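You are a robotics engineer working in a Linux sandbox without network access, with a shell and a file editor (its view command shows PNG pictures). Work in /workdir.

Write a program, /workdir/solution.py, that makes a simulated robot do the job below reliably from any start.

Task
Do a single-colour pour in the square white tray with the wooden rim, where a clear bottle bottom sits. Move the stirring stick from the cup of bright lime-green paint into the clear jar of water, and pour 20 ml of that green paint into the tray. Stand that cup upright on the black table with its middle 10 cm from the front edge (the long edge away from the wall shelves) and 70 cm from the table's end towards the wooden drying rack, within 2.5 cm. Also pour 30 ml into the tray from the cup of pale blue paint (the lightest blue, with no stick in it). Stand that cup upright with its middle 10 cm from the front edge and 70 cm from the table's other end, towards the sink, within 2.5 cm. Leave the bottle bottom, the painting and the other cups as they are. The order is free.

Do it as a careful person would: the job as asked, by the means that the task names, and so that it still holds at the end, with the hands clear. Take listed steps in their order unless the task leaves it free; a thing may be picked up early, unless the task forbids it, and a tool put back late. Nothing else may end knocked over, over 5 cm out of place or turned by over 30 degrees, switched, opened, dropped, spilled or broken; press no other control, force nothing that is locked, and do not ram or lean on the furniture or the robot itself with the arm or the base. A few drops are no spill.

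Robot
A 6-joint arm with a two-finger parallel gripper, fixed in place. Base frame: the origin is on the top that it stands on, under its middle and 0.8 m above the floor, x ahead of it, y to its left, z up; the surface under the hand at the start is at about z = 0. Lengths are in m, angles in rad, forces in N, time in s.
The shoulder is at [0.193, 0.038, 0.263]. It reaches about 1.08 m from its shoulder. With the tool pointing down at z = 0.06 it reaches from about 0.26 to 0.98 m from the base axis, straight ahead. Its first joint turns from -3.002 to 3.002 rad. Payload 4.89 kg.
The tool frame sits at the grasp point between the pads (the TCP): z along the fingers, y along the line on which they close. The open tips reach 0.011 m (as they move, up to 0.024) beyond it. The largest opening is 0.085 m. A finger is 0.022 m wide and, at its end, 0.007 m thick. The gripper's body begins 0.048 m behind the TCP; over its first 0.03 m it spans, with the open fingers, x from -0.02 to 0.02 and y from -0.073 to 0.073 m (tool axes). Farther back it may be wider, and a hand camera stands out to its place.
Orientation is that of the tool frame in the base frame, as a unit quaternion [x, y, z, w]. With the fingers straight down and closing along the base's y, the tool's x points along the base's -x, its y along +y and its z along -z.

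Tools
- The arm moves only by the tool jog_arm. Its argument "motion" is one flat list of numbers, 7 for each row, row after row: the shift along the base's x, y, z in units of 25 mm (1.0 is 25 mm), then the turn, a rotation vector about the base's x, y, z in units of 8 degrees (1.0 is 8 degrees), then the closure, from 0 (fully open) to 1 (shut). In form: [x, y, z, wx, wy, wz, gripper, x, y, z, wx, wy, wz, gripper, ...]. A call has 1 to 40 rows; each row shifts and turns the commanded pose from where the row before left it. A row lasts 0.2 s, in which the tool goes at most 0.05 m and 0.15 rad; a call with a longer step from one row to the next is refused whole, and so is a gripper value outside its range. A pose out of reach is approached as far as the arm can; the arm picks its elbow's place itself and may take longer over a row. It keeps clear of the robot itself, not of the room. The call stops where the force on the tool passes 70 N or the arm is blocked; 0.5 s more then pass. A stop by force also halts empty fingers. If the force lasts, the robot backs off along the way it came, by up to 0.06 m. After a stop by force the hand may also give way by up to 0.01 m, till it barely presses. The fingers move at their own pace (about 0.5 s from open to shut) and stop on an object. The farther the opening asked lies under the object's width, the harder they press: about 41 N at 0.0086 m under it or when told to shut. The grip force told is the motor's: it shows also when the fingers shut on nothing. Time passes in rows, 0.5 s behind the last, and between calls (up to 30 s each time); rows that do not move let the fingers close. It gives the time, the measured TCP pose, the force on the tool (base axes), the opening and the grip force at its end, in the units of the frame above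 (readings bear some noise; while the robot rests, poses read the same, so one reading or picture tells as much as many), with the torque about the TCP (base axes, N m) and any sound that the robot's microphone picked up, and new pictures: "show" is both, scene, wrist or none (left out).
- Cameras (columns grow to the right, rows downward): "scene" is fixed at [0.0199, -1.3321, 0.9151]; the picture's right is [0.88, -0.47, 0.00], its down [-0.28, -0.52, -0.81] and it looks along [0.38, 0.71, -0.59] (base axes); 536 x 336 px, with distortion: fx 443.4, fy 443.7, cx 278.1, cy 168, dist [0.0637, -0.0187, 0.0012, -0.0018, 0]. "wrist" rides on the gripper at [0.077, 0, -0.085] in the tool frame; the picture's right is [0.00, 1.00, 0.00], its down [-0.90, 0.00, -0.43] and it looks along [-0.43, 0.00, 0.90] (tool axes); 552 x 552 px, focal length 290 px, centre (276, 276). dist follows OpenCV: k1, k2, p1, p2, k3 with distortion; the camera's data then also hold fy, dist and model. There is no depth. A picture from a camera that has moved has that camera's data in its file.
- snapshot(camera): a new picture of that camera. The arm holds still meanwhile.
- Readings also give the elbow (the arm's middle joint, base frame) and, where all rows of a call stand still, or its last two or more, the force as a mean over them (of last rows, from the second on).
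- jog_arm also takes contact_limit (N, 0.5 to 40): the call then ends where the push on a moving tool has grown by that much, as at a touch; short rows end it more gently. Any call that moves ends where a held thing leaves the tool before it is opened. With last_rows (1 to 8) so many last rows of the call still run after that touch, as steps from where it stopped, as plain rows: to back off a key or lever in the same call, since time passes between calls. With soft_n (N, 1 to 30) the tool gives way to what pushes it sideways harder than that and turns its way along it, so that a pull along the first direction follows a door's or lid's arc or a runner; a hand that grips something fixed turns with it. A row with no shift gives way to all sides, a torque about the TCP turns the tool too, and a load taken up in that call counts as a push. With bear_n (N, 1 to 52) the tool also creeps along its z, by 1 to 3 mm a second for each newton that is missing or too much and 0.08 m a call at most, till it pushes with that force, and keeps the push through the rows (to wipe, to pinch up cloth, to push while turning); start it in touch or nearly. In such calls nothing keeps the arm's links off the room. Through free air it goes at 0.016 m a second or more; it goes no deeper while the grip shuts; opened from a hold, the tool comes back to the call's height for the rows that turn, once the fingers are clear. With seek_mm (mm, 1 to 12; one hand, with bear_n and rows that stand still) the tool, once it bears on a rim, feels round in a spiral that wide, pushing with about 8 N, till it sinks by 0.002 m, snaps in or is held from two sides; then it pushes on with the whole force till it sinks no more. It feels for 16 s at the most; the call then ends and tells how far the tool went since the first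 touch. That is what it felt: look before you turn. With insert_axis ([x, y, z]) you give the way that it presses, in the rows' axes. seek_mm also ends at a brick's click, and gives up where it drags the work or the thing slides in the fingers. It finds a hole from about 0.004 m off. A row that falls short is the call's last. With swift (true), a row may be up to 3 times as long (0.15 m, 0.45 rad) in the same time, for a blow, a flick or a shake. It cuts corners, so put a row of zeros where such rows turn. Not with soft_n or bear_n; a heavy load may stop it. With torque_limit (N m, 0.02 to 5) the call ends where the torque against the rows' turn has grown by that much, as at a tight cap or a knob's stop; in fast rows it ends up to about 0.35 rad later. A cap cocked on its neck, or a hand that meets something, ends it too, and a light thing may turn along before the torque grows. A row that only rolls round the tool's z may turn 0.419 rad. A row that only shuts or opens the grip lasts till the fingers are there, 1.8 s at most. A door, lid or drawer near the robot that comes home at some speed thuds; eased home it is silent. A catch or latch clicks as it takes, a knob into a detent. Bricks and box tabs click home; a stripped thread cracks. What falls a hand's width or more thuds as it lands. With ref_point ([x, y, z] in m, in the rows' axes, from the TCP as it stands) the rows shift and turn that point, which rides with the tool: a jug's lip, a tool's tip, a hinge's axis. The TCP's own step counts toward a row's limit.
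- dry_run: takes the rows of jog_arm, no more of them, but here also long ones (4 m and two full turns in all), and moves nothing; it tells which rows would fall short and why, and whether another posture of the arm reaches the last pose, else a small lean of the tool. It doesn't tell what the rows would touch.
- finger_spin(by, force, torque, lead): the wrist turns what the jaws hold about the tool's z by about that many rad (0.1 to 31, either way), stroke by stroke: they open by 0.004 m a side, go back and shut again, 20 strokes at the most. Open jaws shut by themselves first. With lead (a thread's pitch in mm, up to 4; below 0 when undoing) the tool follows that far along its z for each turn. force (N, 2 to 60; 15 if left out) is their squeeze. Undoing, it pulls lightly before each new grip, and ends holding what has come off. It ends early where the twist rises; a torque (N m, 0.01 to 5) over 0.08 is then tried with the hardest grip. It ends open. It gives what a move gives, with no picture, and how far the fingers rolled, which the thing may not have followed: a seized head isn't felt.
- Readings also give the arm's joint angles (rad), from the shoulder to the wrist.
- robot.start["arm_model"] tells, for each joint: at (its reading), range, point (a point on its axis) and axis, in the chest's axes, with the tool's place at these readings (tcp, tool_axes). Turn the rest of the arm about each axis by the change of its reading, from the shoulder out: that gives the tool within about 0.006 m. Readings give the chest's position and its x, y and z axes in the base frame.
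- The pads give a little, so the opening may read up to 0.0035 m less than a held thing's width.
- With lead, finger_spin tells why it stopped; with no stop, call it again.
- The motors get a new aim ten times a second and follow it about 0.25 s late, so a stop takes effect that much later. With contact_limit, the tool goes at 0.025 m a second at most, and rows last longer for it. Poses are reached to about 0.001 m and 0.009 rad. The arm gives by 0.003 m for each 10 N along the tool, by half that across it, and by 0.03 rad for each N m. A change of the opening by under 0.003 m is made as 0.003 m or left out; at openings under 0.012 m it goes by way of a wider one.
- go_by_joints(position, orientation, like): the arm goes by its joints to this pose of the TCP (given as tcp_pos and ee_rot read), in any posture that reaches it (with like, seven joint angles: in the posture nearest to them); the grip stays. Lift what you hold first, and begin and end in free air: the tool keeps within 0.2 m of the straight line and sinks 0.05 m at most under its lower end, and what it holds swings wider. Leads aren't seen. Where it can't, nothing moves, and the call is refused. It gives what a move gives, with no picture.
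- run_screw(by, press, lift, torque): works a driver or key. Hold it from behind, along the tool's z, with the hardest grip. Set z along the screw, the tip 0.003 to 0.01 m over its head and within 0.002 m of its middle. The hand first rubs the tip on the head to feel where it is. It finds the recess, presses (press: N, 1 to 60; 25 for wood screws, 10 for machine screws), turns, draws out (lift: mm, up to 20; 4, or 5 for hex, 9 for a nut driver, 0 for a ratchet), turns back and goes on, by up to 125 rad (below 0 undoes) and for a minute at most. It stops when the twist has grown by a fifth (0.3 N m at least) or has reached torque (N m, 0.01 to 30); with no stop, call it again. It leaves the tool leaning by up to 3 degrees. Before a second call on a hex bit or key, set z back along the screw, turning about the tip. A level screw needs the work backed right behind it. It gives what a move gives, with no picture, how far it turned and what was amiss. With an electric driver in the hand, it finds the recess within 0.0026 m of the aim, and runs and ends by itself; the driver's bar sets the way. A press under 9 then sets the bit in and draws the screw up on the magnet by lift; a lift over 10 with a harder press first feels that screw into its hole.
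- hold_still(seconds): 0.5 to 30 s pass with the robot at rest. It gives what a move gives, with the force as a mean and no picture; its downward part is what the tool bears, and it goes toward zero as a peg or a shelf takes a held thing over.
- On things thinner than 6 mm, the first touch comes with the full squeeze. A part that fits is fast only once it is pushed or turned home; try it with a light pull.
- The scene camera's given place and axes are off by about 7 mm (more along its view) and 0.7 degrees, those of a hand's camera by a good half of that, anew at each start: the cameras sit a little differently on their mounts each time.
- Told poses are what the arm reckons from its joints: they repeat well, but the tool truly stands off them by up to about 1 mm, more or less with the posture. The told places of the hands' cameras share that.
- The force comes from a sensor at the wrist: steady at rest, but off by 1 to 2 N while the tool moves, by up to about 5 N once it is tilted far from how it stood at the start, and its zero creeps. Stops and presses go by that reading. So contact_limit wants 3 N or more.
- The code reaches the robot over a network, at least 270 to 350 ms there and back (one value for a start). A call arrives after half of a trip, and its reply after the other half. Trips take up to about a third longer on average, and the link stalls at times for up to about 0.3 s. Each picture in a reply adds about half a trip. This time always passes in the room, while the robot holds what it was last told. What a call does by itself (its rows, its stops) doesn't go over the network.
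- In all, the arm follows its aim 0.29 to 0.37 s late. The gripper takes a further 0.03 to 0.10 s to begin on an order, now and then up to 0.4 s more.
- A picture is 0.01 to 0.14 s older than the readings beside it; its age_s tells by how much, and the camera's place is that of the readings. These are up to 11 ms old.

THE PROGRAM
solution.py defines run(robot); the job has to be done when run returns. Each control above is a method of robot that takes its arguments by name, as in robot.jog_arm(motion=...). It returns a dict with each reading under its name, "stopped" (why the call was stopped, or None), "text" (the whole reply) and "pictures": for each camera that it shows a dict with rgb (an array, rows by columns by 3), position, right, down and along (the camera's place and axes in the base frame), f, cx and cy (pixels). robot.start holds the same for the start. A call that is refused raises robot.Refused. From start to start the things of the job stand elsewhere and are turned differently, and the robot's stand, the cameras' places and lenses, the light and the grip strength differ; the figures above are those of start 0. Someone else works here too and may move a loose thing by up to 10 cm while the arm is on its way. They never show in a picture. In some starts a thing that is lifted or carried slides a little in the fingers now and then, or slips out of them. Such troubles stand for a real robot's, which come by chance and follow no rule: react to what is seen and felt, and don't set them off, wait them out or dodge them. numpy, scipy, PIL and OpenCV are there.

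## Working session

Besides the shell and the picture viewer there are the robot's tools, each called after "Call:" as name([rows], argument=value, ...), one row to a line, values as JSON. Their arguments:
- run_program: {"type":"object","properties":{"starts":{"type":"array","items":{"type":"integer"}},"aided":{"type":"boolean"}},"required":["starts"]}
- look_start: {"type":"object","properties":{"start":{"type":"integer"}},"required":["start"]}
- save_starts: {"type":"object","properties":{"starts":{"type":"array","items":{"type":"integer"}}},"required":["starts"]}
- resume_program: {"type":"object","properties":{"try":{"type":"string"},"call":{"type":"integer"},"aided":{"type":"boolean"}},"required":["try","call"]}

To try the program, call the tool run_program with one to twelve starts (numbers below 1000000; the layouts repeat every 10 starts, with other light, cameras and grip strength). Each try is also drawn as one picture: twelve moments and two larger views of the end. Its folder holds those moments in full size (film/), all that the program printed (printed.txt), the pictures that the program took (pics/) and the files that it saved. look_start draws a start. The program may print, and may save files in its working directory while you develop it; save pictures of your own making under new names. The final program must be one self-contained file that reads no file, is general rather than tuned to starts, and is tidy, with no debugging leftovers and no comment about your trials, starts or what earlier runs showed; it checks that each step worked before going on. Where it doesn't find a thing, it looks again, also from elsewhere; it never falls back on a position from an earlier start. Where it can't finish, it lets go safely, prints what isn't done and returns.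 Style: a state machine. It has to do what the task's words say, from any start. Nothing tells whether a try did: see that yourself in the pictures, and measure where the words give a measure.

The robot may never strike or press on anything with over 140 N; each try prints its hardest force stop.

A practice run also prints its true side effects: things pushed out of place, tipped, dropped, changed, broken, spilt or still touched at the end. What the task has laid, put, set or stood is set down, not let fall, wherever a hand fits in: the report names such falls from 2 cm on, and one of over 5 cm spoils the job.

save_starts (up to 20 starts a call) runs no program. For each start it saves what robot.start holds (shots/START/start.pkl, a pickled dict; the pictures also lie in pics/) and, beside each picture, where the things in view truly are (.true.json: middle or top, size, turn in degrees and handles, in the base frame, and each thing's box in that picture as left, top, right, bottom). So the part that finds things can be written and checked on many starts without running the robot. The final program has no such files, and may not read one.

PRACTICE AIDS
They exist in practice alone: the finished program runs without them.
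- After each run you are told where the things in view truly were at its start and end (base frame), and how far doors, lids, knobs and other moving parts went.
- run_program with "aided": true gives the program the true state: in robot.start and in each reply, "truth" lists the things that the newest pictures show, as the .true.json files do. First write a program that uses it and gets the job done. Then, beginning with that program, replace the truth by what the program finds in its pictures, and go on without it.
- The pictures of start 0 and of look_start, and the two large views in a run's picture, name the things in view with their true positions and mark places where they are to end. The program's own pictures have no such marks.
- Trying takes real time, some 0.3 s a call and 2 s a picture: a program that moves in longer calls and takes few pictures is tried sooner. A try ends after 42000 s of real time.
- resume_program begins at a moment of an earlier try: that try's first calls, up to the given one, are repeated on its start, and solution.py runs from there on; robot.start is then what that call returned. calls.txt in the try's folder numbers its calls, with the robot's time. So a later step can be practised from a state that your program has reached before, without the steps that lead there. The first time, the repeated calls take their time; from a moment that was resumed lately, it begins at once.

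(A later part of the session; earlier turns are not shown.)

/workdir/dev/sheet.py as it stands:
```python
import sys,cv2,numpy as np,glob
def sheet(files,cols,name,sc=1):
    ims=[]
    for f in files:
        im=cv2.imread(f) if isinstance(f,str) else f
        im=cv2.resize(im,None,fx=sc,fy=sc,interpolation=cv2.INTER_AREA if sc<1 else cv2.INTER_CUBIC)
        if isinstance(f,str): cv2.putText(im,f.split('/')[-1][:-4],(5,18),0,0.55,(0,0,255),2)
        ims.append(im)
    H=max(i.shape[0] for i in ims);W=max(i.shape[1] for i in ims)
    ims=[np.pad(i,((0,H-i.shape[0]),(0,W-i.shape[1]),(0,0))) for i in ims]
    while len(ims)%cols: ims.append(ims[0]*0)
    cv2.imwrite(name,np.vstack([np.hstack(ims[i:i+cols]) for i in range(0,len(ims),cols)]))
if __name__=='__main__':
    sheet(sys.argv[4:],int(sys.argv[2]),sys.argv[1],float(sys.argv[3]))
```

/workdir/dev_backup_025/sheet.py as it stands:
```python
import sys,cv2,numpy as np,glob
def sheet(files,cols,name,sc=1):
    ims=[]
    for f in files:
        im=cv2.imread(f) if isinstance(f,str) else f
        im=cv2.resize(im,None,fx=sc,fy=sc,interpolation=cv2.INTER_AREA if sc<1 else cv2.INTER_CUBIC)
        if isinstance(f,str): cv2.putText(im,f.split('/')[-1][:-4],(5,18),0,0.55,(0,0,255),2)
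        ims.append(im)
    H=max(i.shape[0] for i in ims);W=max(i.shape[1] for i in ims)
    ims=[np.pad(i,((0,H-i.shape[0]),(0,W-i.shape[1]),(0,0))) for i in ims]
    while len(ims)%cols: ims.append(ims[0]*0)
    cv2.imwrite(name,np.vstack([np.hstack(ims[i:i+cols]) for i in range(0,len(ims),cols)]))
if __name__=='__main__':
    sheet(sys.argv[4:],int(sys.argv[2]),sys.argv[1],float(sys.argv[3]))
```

Call:
run_program(starts=[30,31,32,33,34,35,36,37,38,39])

```text
start 30: the program ran to its end; ended at 432 s after 257 calls; force stops 0; side effects: none; picture: runs/030_start30/film.png
truly, at the start (base frame, m): green stirring stick middle [0.569, -0.156, 0.053], turned -60.0 degrees; rinse water jar middle [0.401, -0.364, 0.05], turned 84.0 degrees; green paint cup middle [0.563, -0.147, 0.04], turned -45.0 degrees; lipped pouring panel middle [0.552, -0.58, 0.011], turned -45.0 degrees; painting table middle [0.778, -0.354, -0.4], turned -45.0 degrees; pale blue paint cup middle [0.924, -0.522, 0.04], turned -45.0 degrees; turquoise stirring stick middle [0.381, -0.054, 0.053], turned 58.0 degrees; turquoise paint cup middle [0.375, -0.064, 0.04], turned -45.0 degrees; wet painting middle [0.747, -0.313, 0.015], turned -43.0 degrees
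truly, at the end (base frame, m): rinse water jar middle [0.401, -0.364, 0.05], turned 84.0 degrees; lipped pouring panel middle [0.552, -0.58, 0.011], turned -45.0 degrees; painting table middle [0.778, -0.354, -0.4], turned -45.0 degrees; pale blue paint cup middle [0.672, -0.814, 0.04], turned 0.0 degrees; spare bottle bottom middle [0.55, -0.579, 0.029], turned -45.0 degrees; painting spatula middle [0.82, -0.564, 0.01], turned -124.0 degrees; aqua stirring stick middle [0.905, -0.705, 0.053], turned -62.0 degrees; aqua paint cup middle [0.9, -0.694, 0.04], turned -45.0 degrees; blue paint cup middle [0.911, -0.611, 0.04], turned -45.0 degrees; blue stirring stick middle [0.928, -0.604, 0.056], turned 10.0 degrees
Poured about 20 of 20 ml of the green paint.
Poured about 31 of 30 ml of the pale blue paint.

start 31: the program ran to its end; ended at 451 s after 257 calls; force stops 0; side effects: none; picture: runs/030_start31/film.png
truly, at the start (base frame, m): green stirring stick middle [0.569, -0.086, 0.053], turned -60.0 degrees; rinse water jar middle [0.453, -0.34, 0.05], turned 50.0 degrees; green paint cup middle [0.563, -0.076, 0.04], turned -45.0 degrees; lipped pouring panel middle [0.552, -0.509, 0.011], turned -45.0 degrees; painting table middle [0.778, -0.283, -0.4], turned -45.0 degrees; pale blue paint cup middle [0.924, -0.451, 0.04], turned -45.0 degrees; wet painting middle [0.747, -0.242, 0.015], turned -43.0 degrees; painted bottle bottom middle [0.662, 0.003, 0.023], turned -28.0 degrees; turquoise stirring stick middle [0.381, 0.017, 0.053], turned 58.0 degrees; turquoise paint cup middle [0.375, 0.007, 0.04], turned -45.0 degrees
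truly, at the end (base frame, m): green stirring stick middle [0.456, -0.342, 0.05], turned -77.0 degrees; rinse water jar middle [0.453, -0.34, 0.05], turned 50.0 degrees; green paint cup middle [0.317, -0.389, 0.04], turned 37.0 degrees; lipped pouring panel middle [0.552, -0.509, 0.011], turned -45.0 degrees; painting table middle [0.778, -0.283, -0.4], turned -45.0 degrees; pale blue paint cup middle [0.668, -0.743, 0.04], turned -83.0 degrees; spare bottle bottom middle [0.551, -0.508, 0.029], turned -45.0 degrees; painting spatula middle [0.82, -0.493, 0.01], turned -124.0 degrees; aqua stirring stick middle [0.905, -0.634, 0.053], turned -62.0 degrees; aqua paint cup middle [0.9, -0.623, 0.04], turned -45.0 degrees; blue paint cup middle [0.911, -0.54, 0.04], turned -45.0 degrees; blue stirring stick middle [0.928, -0.533, 0.056], turned 10.0 degrees
Poured about 19 of 20 ml of the green paint.
Poured about 30 of 30 ml of the pale blue paint.

start 32: the program ran to its end; ended at 442 s after 265 calls; force stops 0; side effects: none; picture: runs/030_start32/film.png
truly, at the start (base frame, m): green stirring stick middle [0.569, -0.086, 0.053], turned -60.0 degrees; rinse water jar middle [0.47, -0.32, 0.05], turned -154.0 degrees; green paint cup middle [0.563, -0.076, 0.04], turned -45.0 degrees; lipped pouring panel middle [0.552, -0.509, 0.011], turned -45.0 degrees; painting table middle [0.778, -0.283, -0.4], turned -45.0 degrees; pale blue paint cup middle [0.924, -0.451, 0.04], turned -45.0 degrees
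truly, at the end (base frame, m): green stirring stick middle [0.474, -0.321, 0.05], turned -82.0 degrees; rinse water jar middle [0.47, -0.32, 0.05], turned -154.0 degrees; green paint cup middle [0.317, -0.392, 0.04], turned -105.0 degrees; lipped pouring panel middle [0.552, -0.509, 0.011], turned -45.0 degrees; painting table middle [0.778, -0.283, -0.4], turned -45.0 degrees; pale blue paint cup middle [0.672, -0.742, 0.04], turned -83.0 degrees; spare bottle bottom middle [0.551, -0.508, 0.029], turned -45.0 degrees; painting spatula middle [0.82, -0.493, 0.01], turned -124.0 degrees; aqua stirring stick middle [0.905, -0.634, 0.053], turned -62.0 degrees; aqua paint cup middle [0.9, -0.623, 0.04], turned -45.0 degrees; blue paint cup middle [0.911, -0.54, 0.04], turned -45.0 degrees; blue stirring stick middle [0.928, -0.533, 0.056], turned 10.0 degrees
Poured about 21 of 20 ml of the green paint.
Poured about 30 of 30 ml of the pale blue paint.

start 33: the program ran to its end; ended at 466 s after 291 calls; force stops 0; side effects: none; picture: runs/030_start33/film.png
truly, at the start (base frame, m): green stirring stick middle [0.569, -0.086, 0.053], turned -60.0 degrees; rinse water jar middle [0.448, -0.213, 0.05], turned -17.0 degrees; green paint cup middle [0.563, -0.076, 0.04], turned -45.0 degrees; lipped pouring panel middle [0.552, -0.509, 0.011], turned -45.0 degrees; painting table middle [0.778, -0.283, -0.4], turned -45.0 degrees; pale blue paint cup middle [0.924, -0.451, 0.04], turned -45.0 degrees; painted bottle bottom middle [0.662, 0.003, 0.023], turned -28.0 degrees; turquoise stirring stick middle [0.381, 0.017, 0.053], turned 58.0 degrees; turquoise paint cup middle [0.375, 0.007, 0.04], turned -45.0 degrees; wet painting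 middle [0.747, -0.242, 0.015], turned -43.0 degrees
truly, at the end (base frame, m): rinse water jar middle [0.448, -0.213, 0.05], turned -17.0 degrees; green paint cup middle [0.318, -0.39, 0.04], turned -105.0 degrees; lipped pouring panel middle [0.552, -0.509, 0.011], turned -45.0 degrees; painting table middle [0.778, -0.283, -0.4], turned -45.0 degrees; pale blue paint cup middle [0.67, -0.741, 0.04], turned -83.0 degrees; spare bottle bottom middle [0.551, -0.508, 0.029], turned -45.0 degrees; painting spatula middle [0.82, -0.493, 0.01], turned -124.0 degrees; aqua stirring stick middle [0.905, -0.634, 0.053], turned -62.0 degrees; aqua paint cup middle [0.9, -0.623, 0.04], turned -45.0 degrees; blue paint cup middle [0.911, -0.54, 0.04], turned -45.0 degrees; blue stirring stick middle [0.928, -0.533, 0.056], turned 10.0 degrees
pick_stick: a move ended early: stopped in row 6: the held thing left the tool; the commanded pose is now the measured one
Poured about 20 of 20 ml of the green paint.
Poured about 31 of 30 ml of the pale blue paint.

start 34: the program ran to its end; ended at 441 s after 252 calls; force stops 0; side effects: none; picture: runs/030_start34/film.png
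truly, at the start (base frame, m): green stirring stick middle [0.534, -0.121, 0.053], turned -60.0 degrees; rinse water jar middle [0.404, -0.234, 0.05], turned -74.0 degrees; green paint cup middle [0.528, -0.111, 0.04], turned -45.0 degrees; lipped pouring panel middle [0.516, -0.544, 0.011], turned -45.0 degrees; painting table middle [0.743, -0.318, -0.4], turned -45.0 degrees; pale blue paint cup middle [0.889, -0.487, 0.04], turned -45.0 degrees; spare bottle bottom middle [0.515, -0.543, 0.029], turned -45.0 degrees
truly, at the end (base frame, m): green stirring stick middle [0.404, -0.236, 0.05], turned -71.0 degrees; rinse water jar middle [0.404, -0.234, 0.05], turned -74.0 degrees; green paint cup middle [0.281, -0.427, 0.04], turned -104.0 degrees; lipped pouring panel middle [0.516, -0.544, 0.011], turned -45.0 degrees; painting table middle [0.743, -0.318, -0.4], turned -45.0 degrees; pale blue paint cup middle [0.635, -0.782, 0.04], turned 21.0 degrees; spare bottle bottom middle [0.515, -0.543, 0.029], turned -45.0 degrees; painting spatula middle [0.784, -0.528, 0.01], turned -124.0 degrees; aqua stirring stick middle [0.87, -0.669, 0.053], turned -62.0 degrees; aqua paint cup middle [0.865, -0.659, 0.04], turned -45.0 degrees; blue paint cup middle [0.876, -0.575, 0.04], turned -45.0 degrees; blue stirring stick middle [0.893, -0.568, 0.056], turned 10.0 degrees
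Poured about 22 of 20 ml of the green paint.
Poured about 30 of 30 ml of the pale blue paint.

start 35: the program ran to its end; ended at 442 s after 254 calls; force stops 0; side effects: none; picture: runs/030_start35/film.png
truly, at the start (base frame, m): green stirring stick middle [0.569, -0.086, 0.053], turned -60.0 degrees; rinse water jar middle [0.463, -0.184, 0.05], turned 110.0 degrees; green paint cup middle [0.563, -0.076, 0.04], turned -45.0 degrees; lipped pouring panel middle [0.552, -0.509, 0.011], turned -45.0 degrees; painting table middle [0.778, -0.283, -0.4], turned -45.0 degrees; pale blue paint cup middle [0.924, -0.451, 0.04], turned -45.0 degrees; turquoise stirring stick middle [0.381, 0.017, 0.053], turned 58.0 degrees; turquoise paint cup middle [0.375, 0.007, 0.04], turned -45.0 degrees
truly, at the end (base frame, m): green stirring stick middle [0.461, -0.187, 0.05], turned -53.0 degrees; rinse water jar middle [0.463, -0.184, 0.05], turned 110.0 degrees; green paint cup middle [0.314, -0.395, 0.04], turned -104.0 degrees; lipped pouring panel middle [0.552, -0.509, 0.011], turned -45.0 degrees; painting table middle [0.778, -0.283, -0.4], turned -45.0 degrees; pale blue paint cup middle [0.667, -0.741, 0.04], turned -83.0 degrees; spare bottle bottom middle [0.551, -0.508, 0.029], turned -45.0 degrees; painting spatula middle [0.82, -0.493, 0.01], turned -124.0 degrees; aqua stirring stick middle [0.905, -0.634, 0.053], turned -62.0 degrees; aqua paint cup middle [0.9, -0.623, 0.04], turned -45.0 degrees; blue paint cup middle [0.911, -0.54, 0.04], turned -45.0 degrees; blue stirring stick middle [0.928, -0.533, 0.056], turned 10.0 degrees
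Poured about 20 of 20 ml of the green paint.
Poured about 29 of 30 ml of the pale blue paint.

start 36: the program ran to its end; ended at 416 s after 259 calls; force stops 0; side effects: none; picture: runs/030_start36/film.png
truly, at the start (base frame, m): green stirring stick middle [0.569, -0.086, 0.053], turned -60.0 degrees; rinse water jar middle [0.4, -0.159, 0.05], turned -66.0 degrees; green paint cup middle [0.563, -0.076, 0.04], turned -45.0 degrees; lipped pouring panel middle [0.552, -0.509, 0.011], turned -45.0 degrees; painting table middle [0.778, -0.283, -0.4], turned -45.0 degrees; pale blue paint cup middle [0.924, -0.451, 0.04], turned -45.0 degrees; painted bottle bottom middle [0.662, 0.003, 0.023], turned -28.0 degrees; teal paint bottle cap middle [0.904, 0.175, 0.131], turned -53.0 degrees; navy paint bottle cap middle [0.788, 0.308, 0.131], turned -45.0 degrees; blue paint bottle cap middle [0.857, 0.252, 0.131], turned -58.0 degrees; turquoise stirring stick middle [0.381, 0.017, 0.053], turned 58.0 degrees; turquoise paint cup middle [0.375, 0.007, 0.04], turned -45.0 degrees
truly, at the end (base frame, m): rinse water jar middle [0.4, -0.159, 0.05], turned -66.0 degrees; green paint cup middle [0.317, -0.389, 0.04], turned -104.0 degrees; lipped pouring panel middle [0.552, -0.509, 0.011], turned -45.0 degrees; painting table middle [0.778, -0.283, -0.4], turned -45.0 degrees; pale blue paint cup middle [0.672, -0.743, 0.04], turned -82.0 degrees; painting spatula middle [0.82, -0.493, 0.01], turned -124.0 degrees; aqua stirring stick middle [0.905, -0.634, 0.053], turned -62.0 degrees; aqua paint cup middle [0.9, -0.623, 0.04], turned -45.0 degrees; spare bottle bottom middle [0.551, -0.508, 0.029], turned -45.0 degrees; blue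 paint cup middle [0.911, -0.54, 0.04], turned -45.0 degrees; blue stirring stick middle [0.928, -0.533, 0.056], turned 10.0 degrees; teal stirring stick middle [1.006, -0.517, 0.053], turned -32.0 degrees; teal paint cup middle [0.996, -0.51, 0.04], turned -45.0 degrees; white stirring stick middle [1.02, -0.434, 0.057], turned -120.0 degrees
Poured about 20 of 20 ml of the green paint.
Poured about 31 of 30 ml of the pale blue paint.

start 37: the program ran to its end; ended at 454 s after 274 calls; force stops 0; side effects: none; picture: runs/030_start37/film.png
truly, at the start (base frame, m): green stirring stick middle [0.569, -0.086, 0.053], turned -60.0 degrees; rinse water jar middle [0.403, -0.171, 0.05], turned -50.0 degrees; green paint cup middle [0.563, -0.076, 0.04], turned -45.0 degrees; lipped pouring panel middle [0.552, -0.509, 0.011], turned -45.0 degrees; painting table middle [0.778, -0.283, -0.4], turned -45.0 degrees; pale blue paint cup middle [0.924, -0.452, 0.04], turned -45.0 degrees; spare bottle bottom middle [0.55, -0.508, 0.029], turned -45.0 degrees; wet painting middle [0.747, -0.242, 0.015], turned -43.0 degrees
truly, at the end (base frame, m): green stirring stick middle [0.403, -0.173, 0.05], turned -64.0 degrees; rinse water jar middle [0.403, -0.171, 0.05], turned -50.0 degrees; green paint cup middle [0.316, -0.392, 0.04], turned -105.0 degrees; lipped pouring panel middle [0.552, -0.509, 0.011], turned -45.0 degrees; painting table middle [0.778, -0.283, -0.4], turned -45.0 degrees; pale blue paint cup middle [0.672, -0.747, 0.04], turned -83.0 degrees; aqua stirring stick middle [0.905, -0.634, 0.053], turned -62.0 degrees; painting spatula middle [0.82, -0.493, 0.01], turned -124.0 degrees; aqua paint cup middle [0.9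, -0.624, 0.04], turned -45.0 degrees; spare bottle bottom middle [0.55, -0.508, 0.029], turned -45.0 degrees; blue paint cup middle [0.911, -0.54, 0.04], turned -45.0 degrees; blue stirring stick middle [0.928, -0.533, 0.056], turned 10.0 degrees; teal stirring stick middle [1.006, -0.518, 0.053], turned -32.0 degrees; teal paint cup middle [0.996, -0.511, 0.04], turned -45.0 degrees
Poured about 19 of 20 ml of the green paint.
Poured about 30 of 30 ml of the pale blue paint.

start 38: the program ran to its end; ended at 433 s after 259 calls; force stops 0; side effects: none; picture: runs/030_start38/film.png
truly, at the start (base frame, m): green stirring stick middle [0.569, -0.086, 0.053], turned -60.0 degrees; rinse water jar middle [0.379, -0.203, 0.05], turned 3.0 degrees; green paint cup middle [0.563, -0.076, 0.04], turned -45.0 degrees; lipped pouring panel middle [0.552, -0.509, 0.011], turned -45.0 degrees; painting table middle [0.778, -0.283, -0.4], turned -45.0 degrees; pale blue paint cup middle [0.924, -0.451, 0.04], turned -45.0 degrees; turquoise stirring stick middle [0.381, 0.017, 0.053], turned 58.0 degrees; turquoise paint cup middle [0.375, 0.007, 0.04], turned -45.0 degrees; painted bottle bottom middle [0.662, 0.003, 0.023], turned -28.0 degrees; navy stirring stick middle [0.326, 0.128, 0.053], turned 105.0 degrees; navy paint cup middle [0.329, 0.117, 0.04], turned -45.0 degrees; navy paint bottle cap middle [0.788, 0.308, 0.131], turned -45.0 degrees
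truly, at the end (base frame, m): rinse water jar middle [0.379, -0.203, 0.05], turned 3.0 degrees; green paint cup middle [0.318, -0.391, 0.04], turned -105.0 degrees; lipped pouring panel middle [0.552, -0.509, 0.011], turned -45.0 degrees; painting table middle [0.778, -0.283, -0.4], turned -45.0 degrees; pale blue paint cup middle [0.673, -0.747, 0.04], turned -82.0 degrees; aqua stirring stick middle [0.905, -0.634, 0.053], turned -62.0 degrees; painting spatula middle [0.82, -0.493, 0.01], turned -124.0 degrees; aqua paint cup middle [0.9, -0.623, 0.04], turned -45.0 degrees; spare bottle bottom middle [0.551, -0.508, 0.029], turned -45.0 degrees; blue paint cup middle [0.911, -0.54, 0.04], turned -45.0 degrees; blue stirring stick middle [0.928, -0.533, 0.056], turned 10.0 degrees; teal stirring stick middle [1.006, -0.517, 0.053], turned -32.0 degrees; teal paint cup middle [0.996, -0.51, 0.04], turned -45.0 degrees
Poured about 20 of 20 ml of the green paint.
Poured about 26 of 30 ml of the pale blue paint.

start 39: the program ran to its end; ended at 448 s after 281 calls; force stops 0; side effects: none; picture: runs/030_start39/film.png
truly, at the start (base frame, m): green stirring stick middle [0.937, -0.342, 0.053], turned 165.0 degrees; rinse water jar middle [1.001, -0.171, 0.05], turned 104.0 degrees; green paint cup middle [0.948, -0.345, 0.04], turned -180.0 degrees; lipped pouring panel middle [0.65, -0.03, 0.011], turned -180.0 degrees; painting table middle [0.65, -0.35, -0.4], turned -180.0 degrees; pale blue paint cup middle [0.427, -0.334, 0.04], turned -180.0 degrees; aqua stirring stick middle [0.312, -0.191, 0.053], turned 163.0 degrees; aqua paint cup middle [0.323, -0.195, 0.04], turned 180.0 degrees; blue stirring stick middle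 [0.367, -0.279, 0.056], turned -125.0 degrees; painting spatula middle [0.472, -0.231, 0.01], turned 101.0 degrees; blue paint cup middle [0.374, -0.262, 0.04], turned -180.0 degrees; teal stirring stick middle [0.323, -0.345, 0.053], turned -167.0 degrees; spare bottle bottom middle [0.651, -0.03, 0.029], turned -180.0 degrees; teal paint cup middle [0.334, -0.343, 0.04], turned 180.0 degrees
truly, at the end (base frame, m): green stirring stick middle [1.0, -0.17, 0.05], turned 119.0 degrees; rinse water jar middle [1.001, -0.171, 0.05], turned 104.0 degrees; green paint cup middle [0.9, 0.05, 0.04], turned -156.0 degrees; lipped pouring panel middle [0.65, -0.03, 0.011], turned -180.0 degrees; painting table middle [0.65, -0.35, -0.4], turned -180.0 degrees; pale blue paint cup middle [0.401, 0.05, 0.04], turned -75.0 degrees; spare bottle bottom middle [0.652, -0.03, 0.029], turned -180.0 degrees; painting spatula middle [0.472, -0.231, 0.01], turned 101.0 degrees; aqua stirring stick middle [0.312, -0.191, 0.053], turned 163.0 degrees; aqua paint cup middle [0.323, -0.195, 0.04], turned 180.0 degrees; blue paint cup middle [0.374, -0.262, 0.04], turned -180.0 degrees; teal paint cup middle [0.334, -0.343, 0.04], turned 180.0 degrees; teal stirring stick middle [0.323, -0.345, 0.053], turned -167.0 degrees
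truly, parts that move: torch igniter slides from 0 (shut) to 5 (open) mm: -0 at the start, -0 to -0 on the way, -0 at the end; torch gas knob turns from 0 (shut) to 90 (open) degrees: 0 at the start, 0 to 0 on the way, 0 at the end
put_stick: the jar is not under the stick
Poured about 20 of 20 ml of the green paint.
Poured about 30 of 30 ml of the pale blue paint.
```

```bash
cd /workdir; md5sum solution.py; ls runs/030_start38 runs/030_start38/film; ls runs/030_start38/pics | wc -l; ls runs | tail -12
```

```text
64bd78ded40e04540430e1294651ade1  solution.py
runs/030_start38:
calls.txt
film
film.png
pics
printed.txt
solution.py

runs/030_start38/film:
00_0s.png
01_26s.png
02_64s.png
03_92s.png
04_125s.png
05_154s.png
06_185s.png
07_217s.png
08_261s.png
09_328s.png
10_387s.png
11_433s.png
234
029_start22
029_start29
030_start30
030_start31
030_start32
030_start33
030_start34
030_start35
030_start36
030_start37
030_start38
030_start39
```

View /workdir/runs/030_start38/film.png

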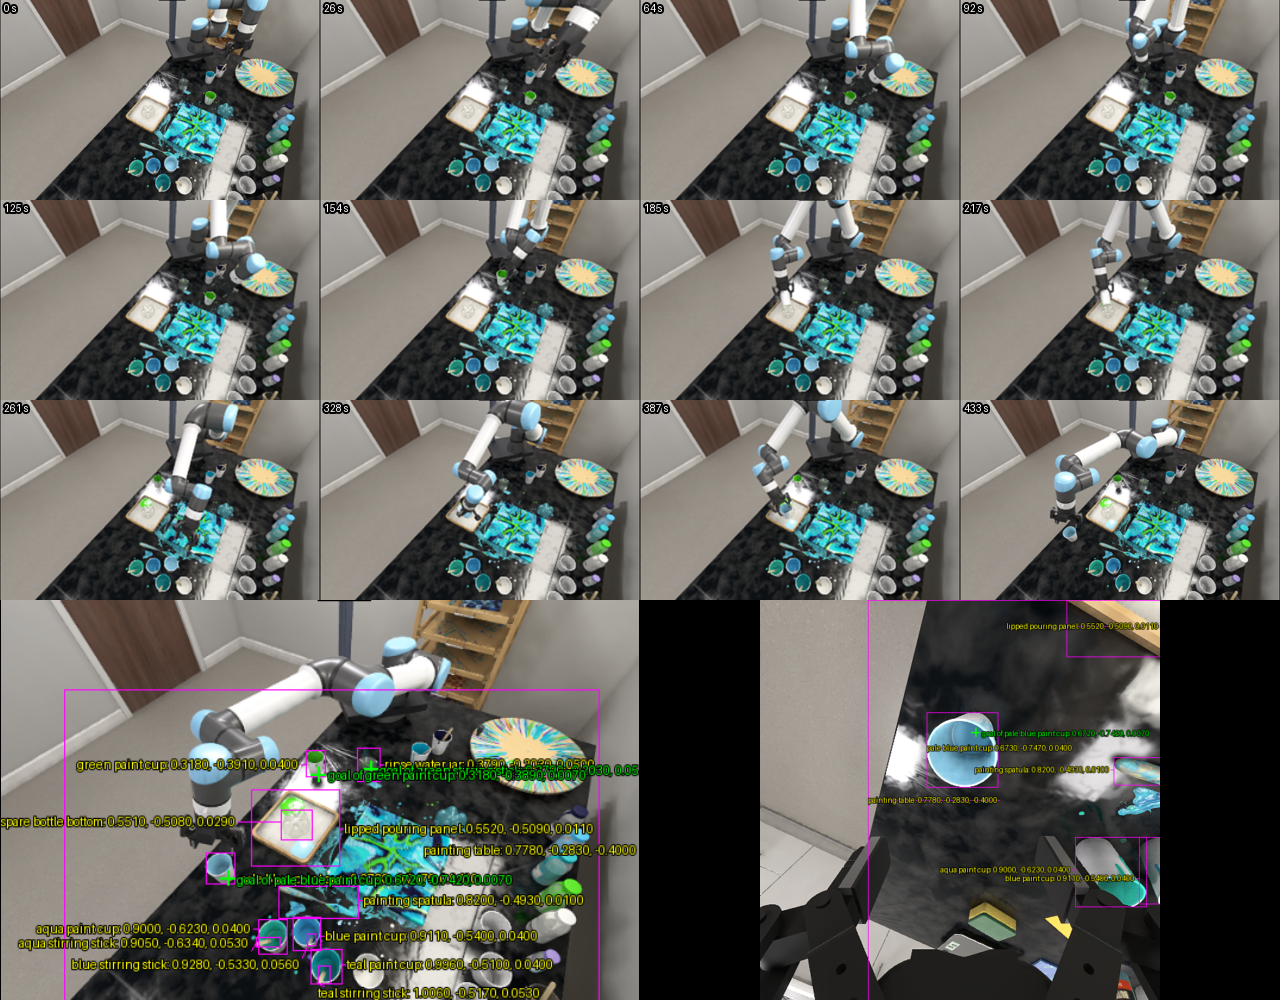

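```bash
cd /workdir; cat dev/rp.py; for s in 30 33 36 38; do echo == $s; ls runs/030_start$s/pics | grep png | tr '\n' ' ' | cut -c1-900; echo; done; sed -n 1,400p runs/030_start38/calls.txt | cut -c1-110 | awk 'NR>=170' | head -100
```

```text
import sys,glob,json,cv2,numpy as np,os
sys.path.insert(0,'/workdir/dev')
from sheet import sheet
def files(run): return sorted(glob.glob(sorted(glob.glob(f'/workdir/runs/{run}*'))[0]+'/pics/*_wrist.png'))
def pic(f):
    p=json.load(open(f[:-4]+'.json')); p={k:np.array(v) if isinstance(v,list) else v for k,v in p.items()}; p['rgb']=cv2.imread(f)[...,::-1].copy(); p['n']=int(os.path.basename(f)[:3]); return p
def pics(run): return {p['n']:p for p in map(pic,files(run))}
def show(run,ns,cols,sc,crop=None):
    P=pics(run); ims=[]
    for n in (ns or P):
        if n in P:
            im=P[n]['rgb'][...,::-1].copy()
            if crop: im=im[crop[1]:crop[3],crop[0]:crop[2]].copy()
            cv2.putText(im,str(n),(5,25),0,0.9,(0,0,255),2); ims.append(im)
    sheet(ims,cols,'/workdir/pics/a.png',sc)
if __name__=='__main__':
    a=sys.argv
    if len(a)==2: print(list(pics(a[1])))
    else: show(a[1],eval(a[2]),int(a[3]),float(a[4]),eval(a[5]) if len(a)>5 else None)
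== 30
000_scene.png 000_wrist.png 002_wrist.png 005_wrist.png 007_wrist.png 010_wrist.png 012_wrist.png 015_wrist.png 017_wrist.png 020_wrist.png 022_wrist.png 025_wrist.png 027_wrist.png 030_wrist.png 038_wrist.png 048_wrist.png 050_wrist.png 053_wrist.png 055_wrist.png 058_wrist.png 064_wrist.png 066_wrist.png 069_wrist.png 071_wrist.png 074_wrist.png 076_wrist.png 078_wrist.png 080_wrist.png 082_wrist.png 085_wrist.png 087_wrist.png 089_wrist.png 091_wrist.png 093_wrist.png 096_wrist.png 098_wrist.png 100_wrist.png 102_wrist.png 104_wrist.png 106_wrist.png 109_wrist.png 111_wrist.png 113_wrist.png 115_wrist.png 117_wrist.png 120_wrist.png 122_wrist.png 124_wrist.png 126_wrist.png 128_wrist.png 130_wrist.png 133_wrist.png 135_wrist.png 137_wrist.png 139_wrist.png 141_wrist.png 143_wrist.png 146_wrist.png 151_wrist.png 157_wrist.png 160_wrist.png 162_wrist.png 166_wrist.png 171_wrist.png 174_

== 33
000_scene.png 000_wrist.png 002_wrist.png 005_wrist.png 007_wrist.png 010_wrist.png 012_wrist.png 016_wrist.png 018_wrist.png 021_wrist.png 023_wrist.png 026_wrist.png 028_wrist.png 031_wrist.png 042_wrist.png 045_wrist.png 047_wrist.png 055_wrist.png 065_wrist.png 067_wrist.png 070_wrist.png 072_wrist.png 076_wrist.png 081_wrist.png 083_wrist.png 085_wrist.png 088_wrist.png 090_wrist.png 093_wrist.png 096_wrist.png 098_wrist.png 100_wrist.png 102_wrist.png 104_wrist.png 106_wrist.png 109_wrist.png 111_wrist.png 113_wrist.png 115_wrist.png 117_wrist.png 119_wrist.png 122_wrist.png 124_wrist.png 126_wrist.png 128_wrist.png 130_wrist.png 132_wrist.png 134_wrist.png 137_wrist.png 139_wrist.png 141_wrist.png 143_wrist.png 145_wrist.png 147_wrist.png 150_wrist.png 152_wrist.png 154_wrist.png 156_wrist.png 158_wrist.png 160_wrist.png 162_wrist.png 165_wrist.png 167_wrist.png 170_wrist.png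 172_

== 36
000_scene.png 000_wrist.png 002_wrist.png 005_wrist.png 007_wrist.png 010_wrist.png 012_wrist.png 016_wrist.png 018_wrist.png 021_wrist.png 023_wrist.png 026_wrist.png 028_wrist.png 031_wrist.png 039_wrist.png 049_wrist.png 051_wrist.png 054_wrist.png 056_wrist.png 059_wrist.png 063_wrist.png 066_wrist.png 068_wrist.png 071_wrist.png 073_wrist.png 075_wrist.png 078_wrist.png 080_wrist.png 082_wrist.png 084_wrist.png 086_wrist.png 089_wrist.png 091_wrist.png 093_wrist.png 095_wrist.png 097_wrist.png 099_wrist.png 102_wrist.png 104_wrist.png 106_wrist.png 108_wrist.png 110_wrist.png 113_wrist.png 115_wrist.png 117_wrist.png 119_wrist.png 121_wrist.png 123_wrist.png 126_wrist.png 128_wrist.png 130_wrist.png 132_wrist.png 134_wrist.png 136_wrist.png 138_wrist.png 141_wrist.png 143_wrist.png 145_wrist.png 147_wrist.png 152_wrist.png 159_wrist.png 161_wrist.png 163_wrist.png 165_wrist.png 170_

== 38
000_scene.png 000_wrist.png 002_wrist.png 005_wrist.png 007_wrist.png 010_wrist.png 013_wrist.png 016_wrist.png 018_wrist.png 021_wrist.png 023_wrist.png 026_wrist.png 028_wrist.png 031_wrist.png 039_wrist.png 049_wrist.png 051_wrist.png 054_wrist.png 056_wrist.png 059_wrist.png 065_wrist.png 067_wrist.png 070_wrist.png 072_wrist.png 075_wrist.png 077_wrist.png 079_wrist.png 081_wrist.png 083_wrist.png 086_wrist.png 088_wrist.png 090_wrist.png 092_wrist.png 094_wrist.png 097_wrist.png 099_wrist.png 101_wrist.png 103_wrist.png 105_wrist.png 107_wrist.png 110_wrist.png 112_wrist.png 114_wrist.png 116_wrist.png 118_wrist.png 121_wrist.png 123_wrist.png 125_wrist.png 127_wrist.png 129_wrist.png 131_wrist.png 134_wrist.png 136_wrist.png 138_wrist.png 140_wrist.png 142_wrist.png 144_wrist.png 147_wrist.png 149_wrist.png 151_wrist.png 156_wrist.png 162_wrist.png 165_wrist.png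 167_wrist.png 169_

170 314.4 s snapshot
171 316.0 s jog_arm
172 316.3 s snapshot
173 317.8 s jog_arm
174 318.1 s snapshot
175 319.8 s jog_arm
176 320.1 s snapshot
177 321.7 s jog_arm
178 322.0 s snapshot
179 323.7 s jog_arm
180 324.1 s snapshot
181 325.6 s jog_arm
182 326.0 s snapshot
183 327.6 s jog_arm
184 327.9 s snapshot
185 329.5 s jog_arm
186 329.9 s snapshot
187 331.5 s jog_arm
188 331.8 s snapshot
189 333.4 s jog_arm
190 333.7 s snapshot
191 335.3 s jog_arm
192 335.6 s snapshot
193 337.2 s jog_arm
194 337.6 s snapshot
195 339.2 s jog_arm
196 339.5 s snapshot
197 341.1 s jog_arm
198 341.4 s snapshot
199 343.1 s jog_arm
200 343.4 s snapshot
201 345.0 s jog_arm
202 345.3 s snapshot
203 346.9 s jog_arm
204 347.2 s snapshot
205 348.8 s jog_arm
206 349.1 s snapshot
207 350.7 s jog_arm
208 351.0 s snapshot
209 352.6 s jog_arm
210 352.9 s snapshot
211 354.4 s jog_arm
212 354.8 s snapshot
213 356.3 s jog_arm
214 356.7 s snapshot
215 358.3 s jog_arm
216 358.6 s snapshot
217 360.2 s jog_arm
218 360.5 s snapshot
219 362.1 s jog_arm
220 362.4 s snapshot
221 363.9 s jog_arm
222 364.2 s snapshot
223 365.8 s jog_arm
224 366.1 s snapshot
225 367.6 s jog_arm
226 367.9 s snapshot
227 369.6 s jog_arm
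228 369.8 s snapshot
229 371.4 s jog_arm
230 371.7 s snapshot
231 373.3 s jog_arm
232 373.7 s snapshot
233 376.0 s jog_arm
234 376.3 s snapshot
235 378.1 s jog_arm
236 378.4 s snapshot
237 380.2 s jog_arm
238 380.6 s snapshot
239 382.4 s jog_arm
240 382.7 s snapshot
241 387.2 s jog_arm
242 389.4 s jog_arm
243 398.4 s jog_arm
244 400.7 s jog_arm
245 401.0 s snapshot
246 404.5 s jog_arm
247 407.8 s jog_arm
248 409.3 s jog_arm
249 412.1 s jog_arm
250 413.3 s jog_arm
251 413.6 s snapshot
252 418.1 s jog_arm
253 418.4 s snapshot
254 421.7 s jog_arm
255 422.1 s snapshot
256 426.6 s jog_arm
257 426.9 s snapshot
258 432.8 s jog_arm
259 433.1 s snapshot
```

```bash
cd /workdir; grep -n "^class \|^def \|^    def " solution.py | sed -n 1,200p
```

```text
39:class Trouble(Exception):
45:def unit(v):
50:def heading(angle):
56:def leaning(side, lean):
62:def azimuth(v):
66:def wrap(angle):
70:def at_height(point, z):
74:def flat_distance(a, b):
78:def turn(rotation_vector):
82:def turn_between(a, b):
87:def axis_turns(axis, angles):
91:def make_pose(position, axes):
97:def shifted(pose, offset):
101:def turned_about(pose, point, rotation_vector):
106:def apply(pose, points):
110:def tool_axes(yaw, pitch):
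117:def straight(a, b, step=0.02, step_turn=0.08):
125:def timed_rows(path, step, step_turn):
147:def tip_reach(gap):
152:def hand_spheres(gap):
167:class Kinematics:
173:    def __init__(self, start):
193:    def _links(self, q):
211:    def poses(self, q):
214:    def joints(self, poses):
237:    def reaches(self, poses):
240:    def spheres(self, q):
256:class Table:
263:    def inward(self):
266:    def depth(self, points):
270:    def point(self, from_rack_end, from_front):
274:class Room:
282:    def __init__(self, kinematics, cylinders=(), table=None):
286:    def _gaps(self, centres, radii, floor):
297:    def clearance(self, path, tool, floor=CLUTTER_HEIGHT):
312:class Arm:
315:    def __init__(self, robot):
321:    def pose(self):
325:    def joints(self):
329:    def gap(self):
333:    def squeeze(self):
336:    def jog(self, poses, **options):
357:    def follow(self, path, step=0.04, step_turn=0.12):
362:    def touch(self, pose, force):
366:    def rise(self, height):
372:    def set_gap(self, gap):
376:    def route(self, goal, room, tool, margin=0.015):
395:    def level_route(self, start, goal, room, tool, margin=0.008):
410:    def viewpoint(self, place, target, room, tool, roll_from=None):
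430:def colour_cast(rgb):
440:class Lens:
443:    def __init__(self):
446:    def balanced(self, rgb):
454:class View:
457:    def __init__(self, picture, lens, gap=FULL_GAP):
468:    def _unhidden(self, gap):
484:    def place(self):
488:    def axes(self):
491:    def pixels(self, points):
495:    def rays(self, pixels):
499:    def on_level(self, pixels, z):
504:    def pixel_size(self, point):
507:    def sample(self, image, points):
512:    def relative_to(self, pose):
519:    def hide(self, points):
523:    def shows(self, point, radius):
527:def circle(count):
531:def combinations(*ranges):
535:def hue_and_saturation(rgb):
540:def soft_band(x, low, high, edge):
545:def woodness(rgb):
553:class Grid:
556:    def __init__(self, middle, half, cell):
561:    def rectify(self, view, image, z):
564:    def offsets(self, reach):
568:    def peaks(self, score, least, apart):
579:def ring_evidence(view, grid, z, radius):
593:def pooled_evidence(views, grid, z, radius, slack):
609:class Cup:
617:def rim_pixels(view, place):
631:def rim_misfit(view, pixels, place):
637:def fit_rim(view, place):
658:def cup_looks(view, place):
669:def find_cups(views, middle, half):
685:def calibrate(lens, views, places):
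690:    def misfit(x):
702:class Edges:
705:    def __init__(self, view, blur):
710:    def along(self, curves, half_step, weights=1):
722:class HeldCup:
728:def held_cup(view, expected):
740:def volume_below(up, level):
748:def shorelines(up, levels, squash):
758:def pose_by_floor(edges, cup):
767:def paint_in_cup(view, cup):
781:def film_on_floor(view, cup):
793:class Stick:
800:    def foot(self):
804:def greenness(rgb):
810:def line_contrast(view, image, tops, downs, stations, blur):
819:def best_stick(views, tops, downs, bare=1.0, painted=0.0, blur=0.002):
834:def stick_in_cup(views, place):
847:def stick_in_hand(view, frame):
855:def stick_in_jar(views, jar):
869:class Tray:
874:    def frame(self):
877:    def corners(self, reach):
881:def find_tray(views, middle, half):
903:def rim_share(view, tray):
912:def find_jars(views, middle, half, cups=(), slack=0.002):
923:def tint(rgb):
929:def paint_votes(rgb, shown, bare, cup):
944:class Puddle:
950:    def __init__(self, landing):
953:    def area(self, view, tray, cup):
968:    def _fit_disc(self, cells, votes):
983:def cloth_edges(view):
992:    def beside(image, distance):
1009:class Outline:
1014:    def __init__(self, views):
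1017:    def _facing(self, angle):
1020:    def opposite_sides(self, angle, apart, inside, within=True):
1034:    def fit_side(self, angle, offset, may_turn, within=True):
1047:    def front_edge(self, tray, inside):
1059:    def table(self, front, inside):
1075:class Scene:
1078:    def __init__(self, arm):
1084:    def room(self, without=None):
1099:    def snap(self):
1102:    def look(self, place, target, roll_from=None, load=()):
1112:    def look_round(self, point, count, height=0.27, first=0, load=()):
1126:    def survey(self):
1152:    def _on_table(self):
1155:    def _settle_lens(self, views, middle, reach):
1161:    def _look_at_ends(self, front, attempt):
1176:    def measure_table(self):
1183:    def in_work_area(self, place):
1187:    def sweep(self, attempt, load=()):
1200:    def note_cups(self, views, middle, half):
1223:    def inspect(self, cup):
1237:    def find_cup(self, choose):
1249:    def jar_near(self, views, place, least=0.45):
1253:    def find_jar(self, load=()):
1271:def colour_distance(a, b):
1275:def lime_green(cups):
1280:def pale_blue(cups):
1298:def stick_frame(stick):
1304:def stick_spheres(grip):
1310:def stick_grips():
1319:def jar_paths(jar, grip, room):
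1330:class CupHold:
1333:    def __init__(self, pitch):
1336:    def cup_pose(self, tool_pose):
1339:    def upright(self, foot, yaw):
1342:    def tilted(self, landing, yaw, tilt):
1349:    def outline(self, tool_pose):
1353:    def spheres(self):
1359:    def standing_yaws(self, place, room):
1369:    def pour_spots(self, tray, room, taken):
1387:class Manner:
1399:class Gauge:
1406:    def __init__(self):
1411:    def _watch(self, view, held, puddle):
1421:    def read(self, view, held, puddle):
1439:class Chore:
1448:class Portion:
1461:class Job:
1466:    def __init__(self, robot):
1481:    def portion(self):
1484:    def run(self):
1494:    def choose_chore(self):
1501:    def survey(self):
1511:    def pick_stick(self):
1540:    def check_cup_unmoved(self, cup):
1546:    def holds_stick(self):
1549:    def check_stick_held(self):
1561:    def put_stick(self):
1587:    def check_stick(self):
1596:    def goal(self, portion):
1600:    def pour_spots(self, hold):
1608:    def pick_cup(self):
1634:    def tighten(self):
1640:    def holds_cup(self):
1643:    def see_held_cup(self):
1653:    def check_cup_held(self):
1659:    def carry(self, goals):
1668:    def find_tray(self):
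1683:    def aim_cup(self):
1695:    def swing(self, tilt, step_turn):
1700:    def measure(self):
1704:    def pour(self):
1723:    def check_amount(self):
1738:    def stand_cup(self):
1753:    def check_cup(self):
1765:    def in_place(self, portion):
1770:    def open_and_rise(self):
1777:    def recover(self):
1794:    def let_go(self):
1800:    def review(self):
1811:    def report(self):
```

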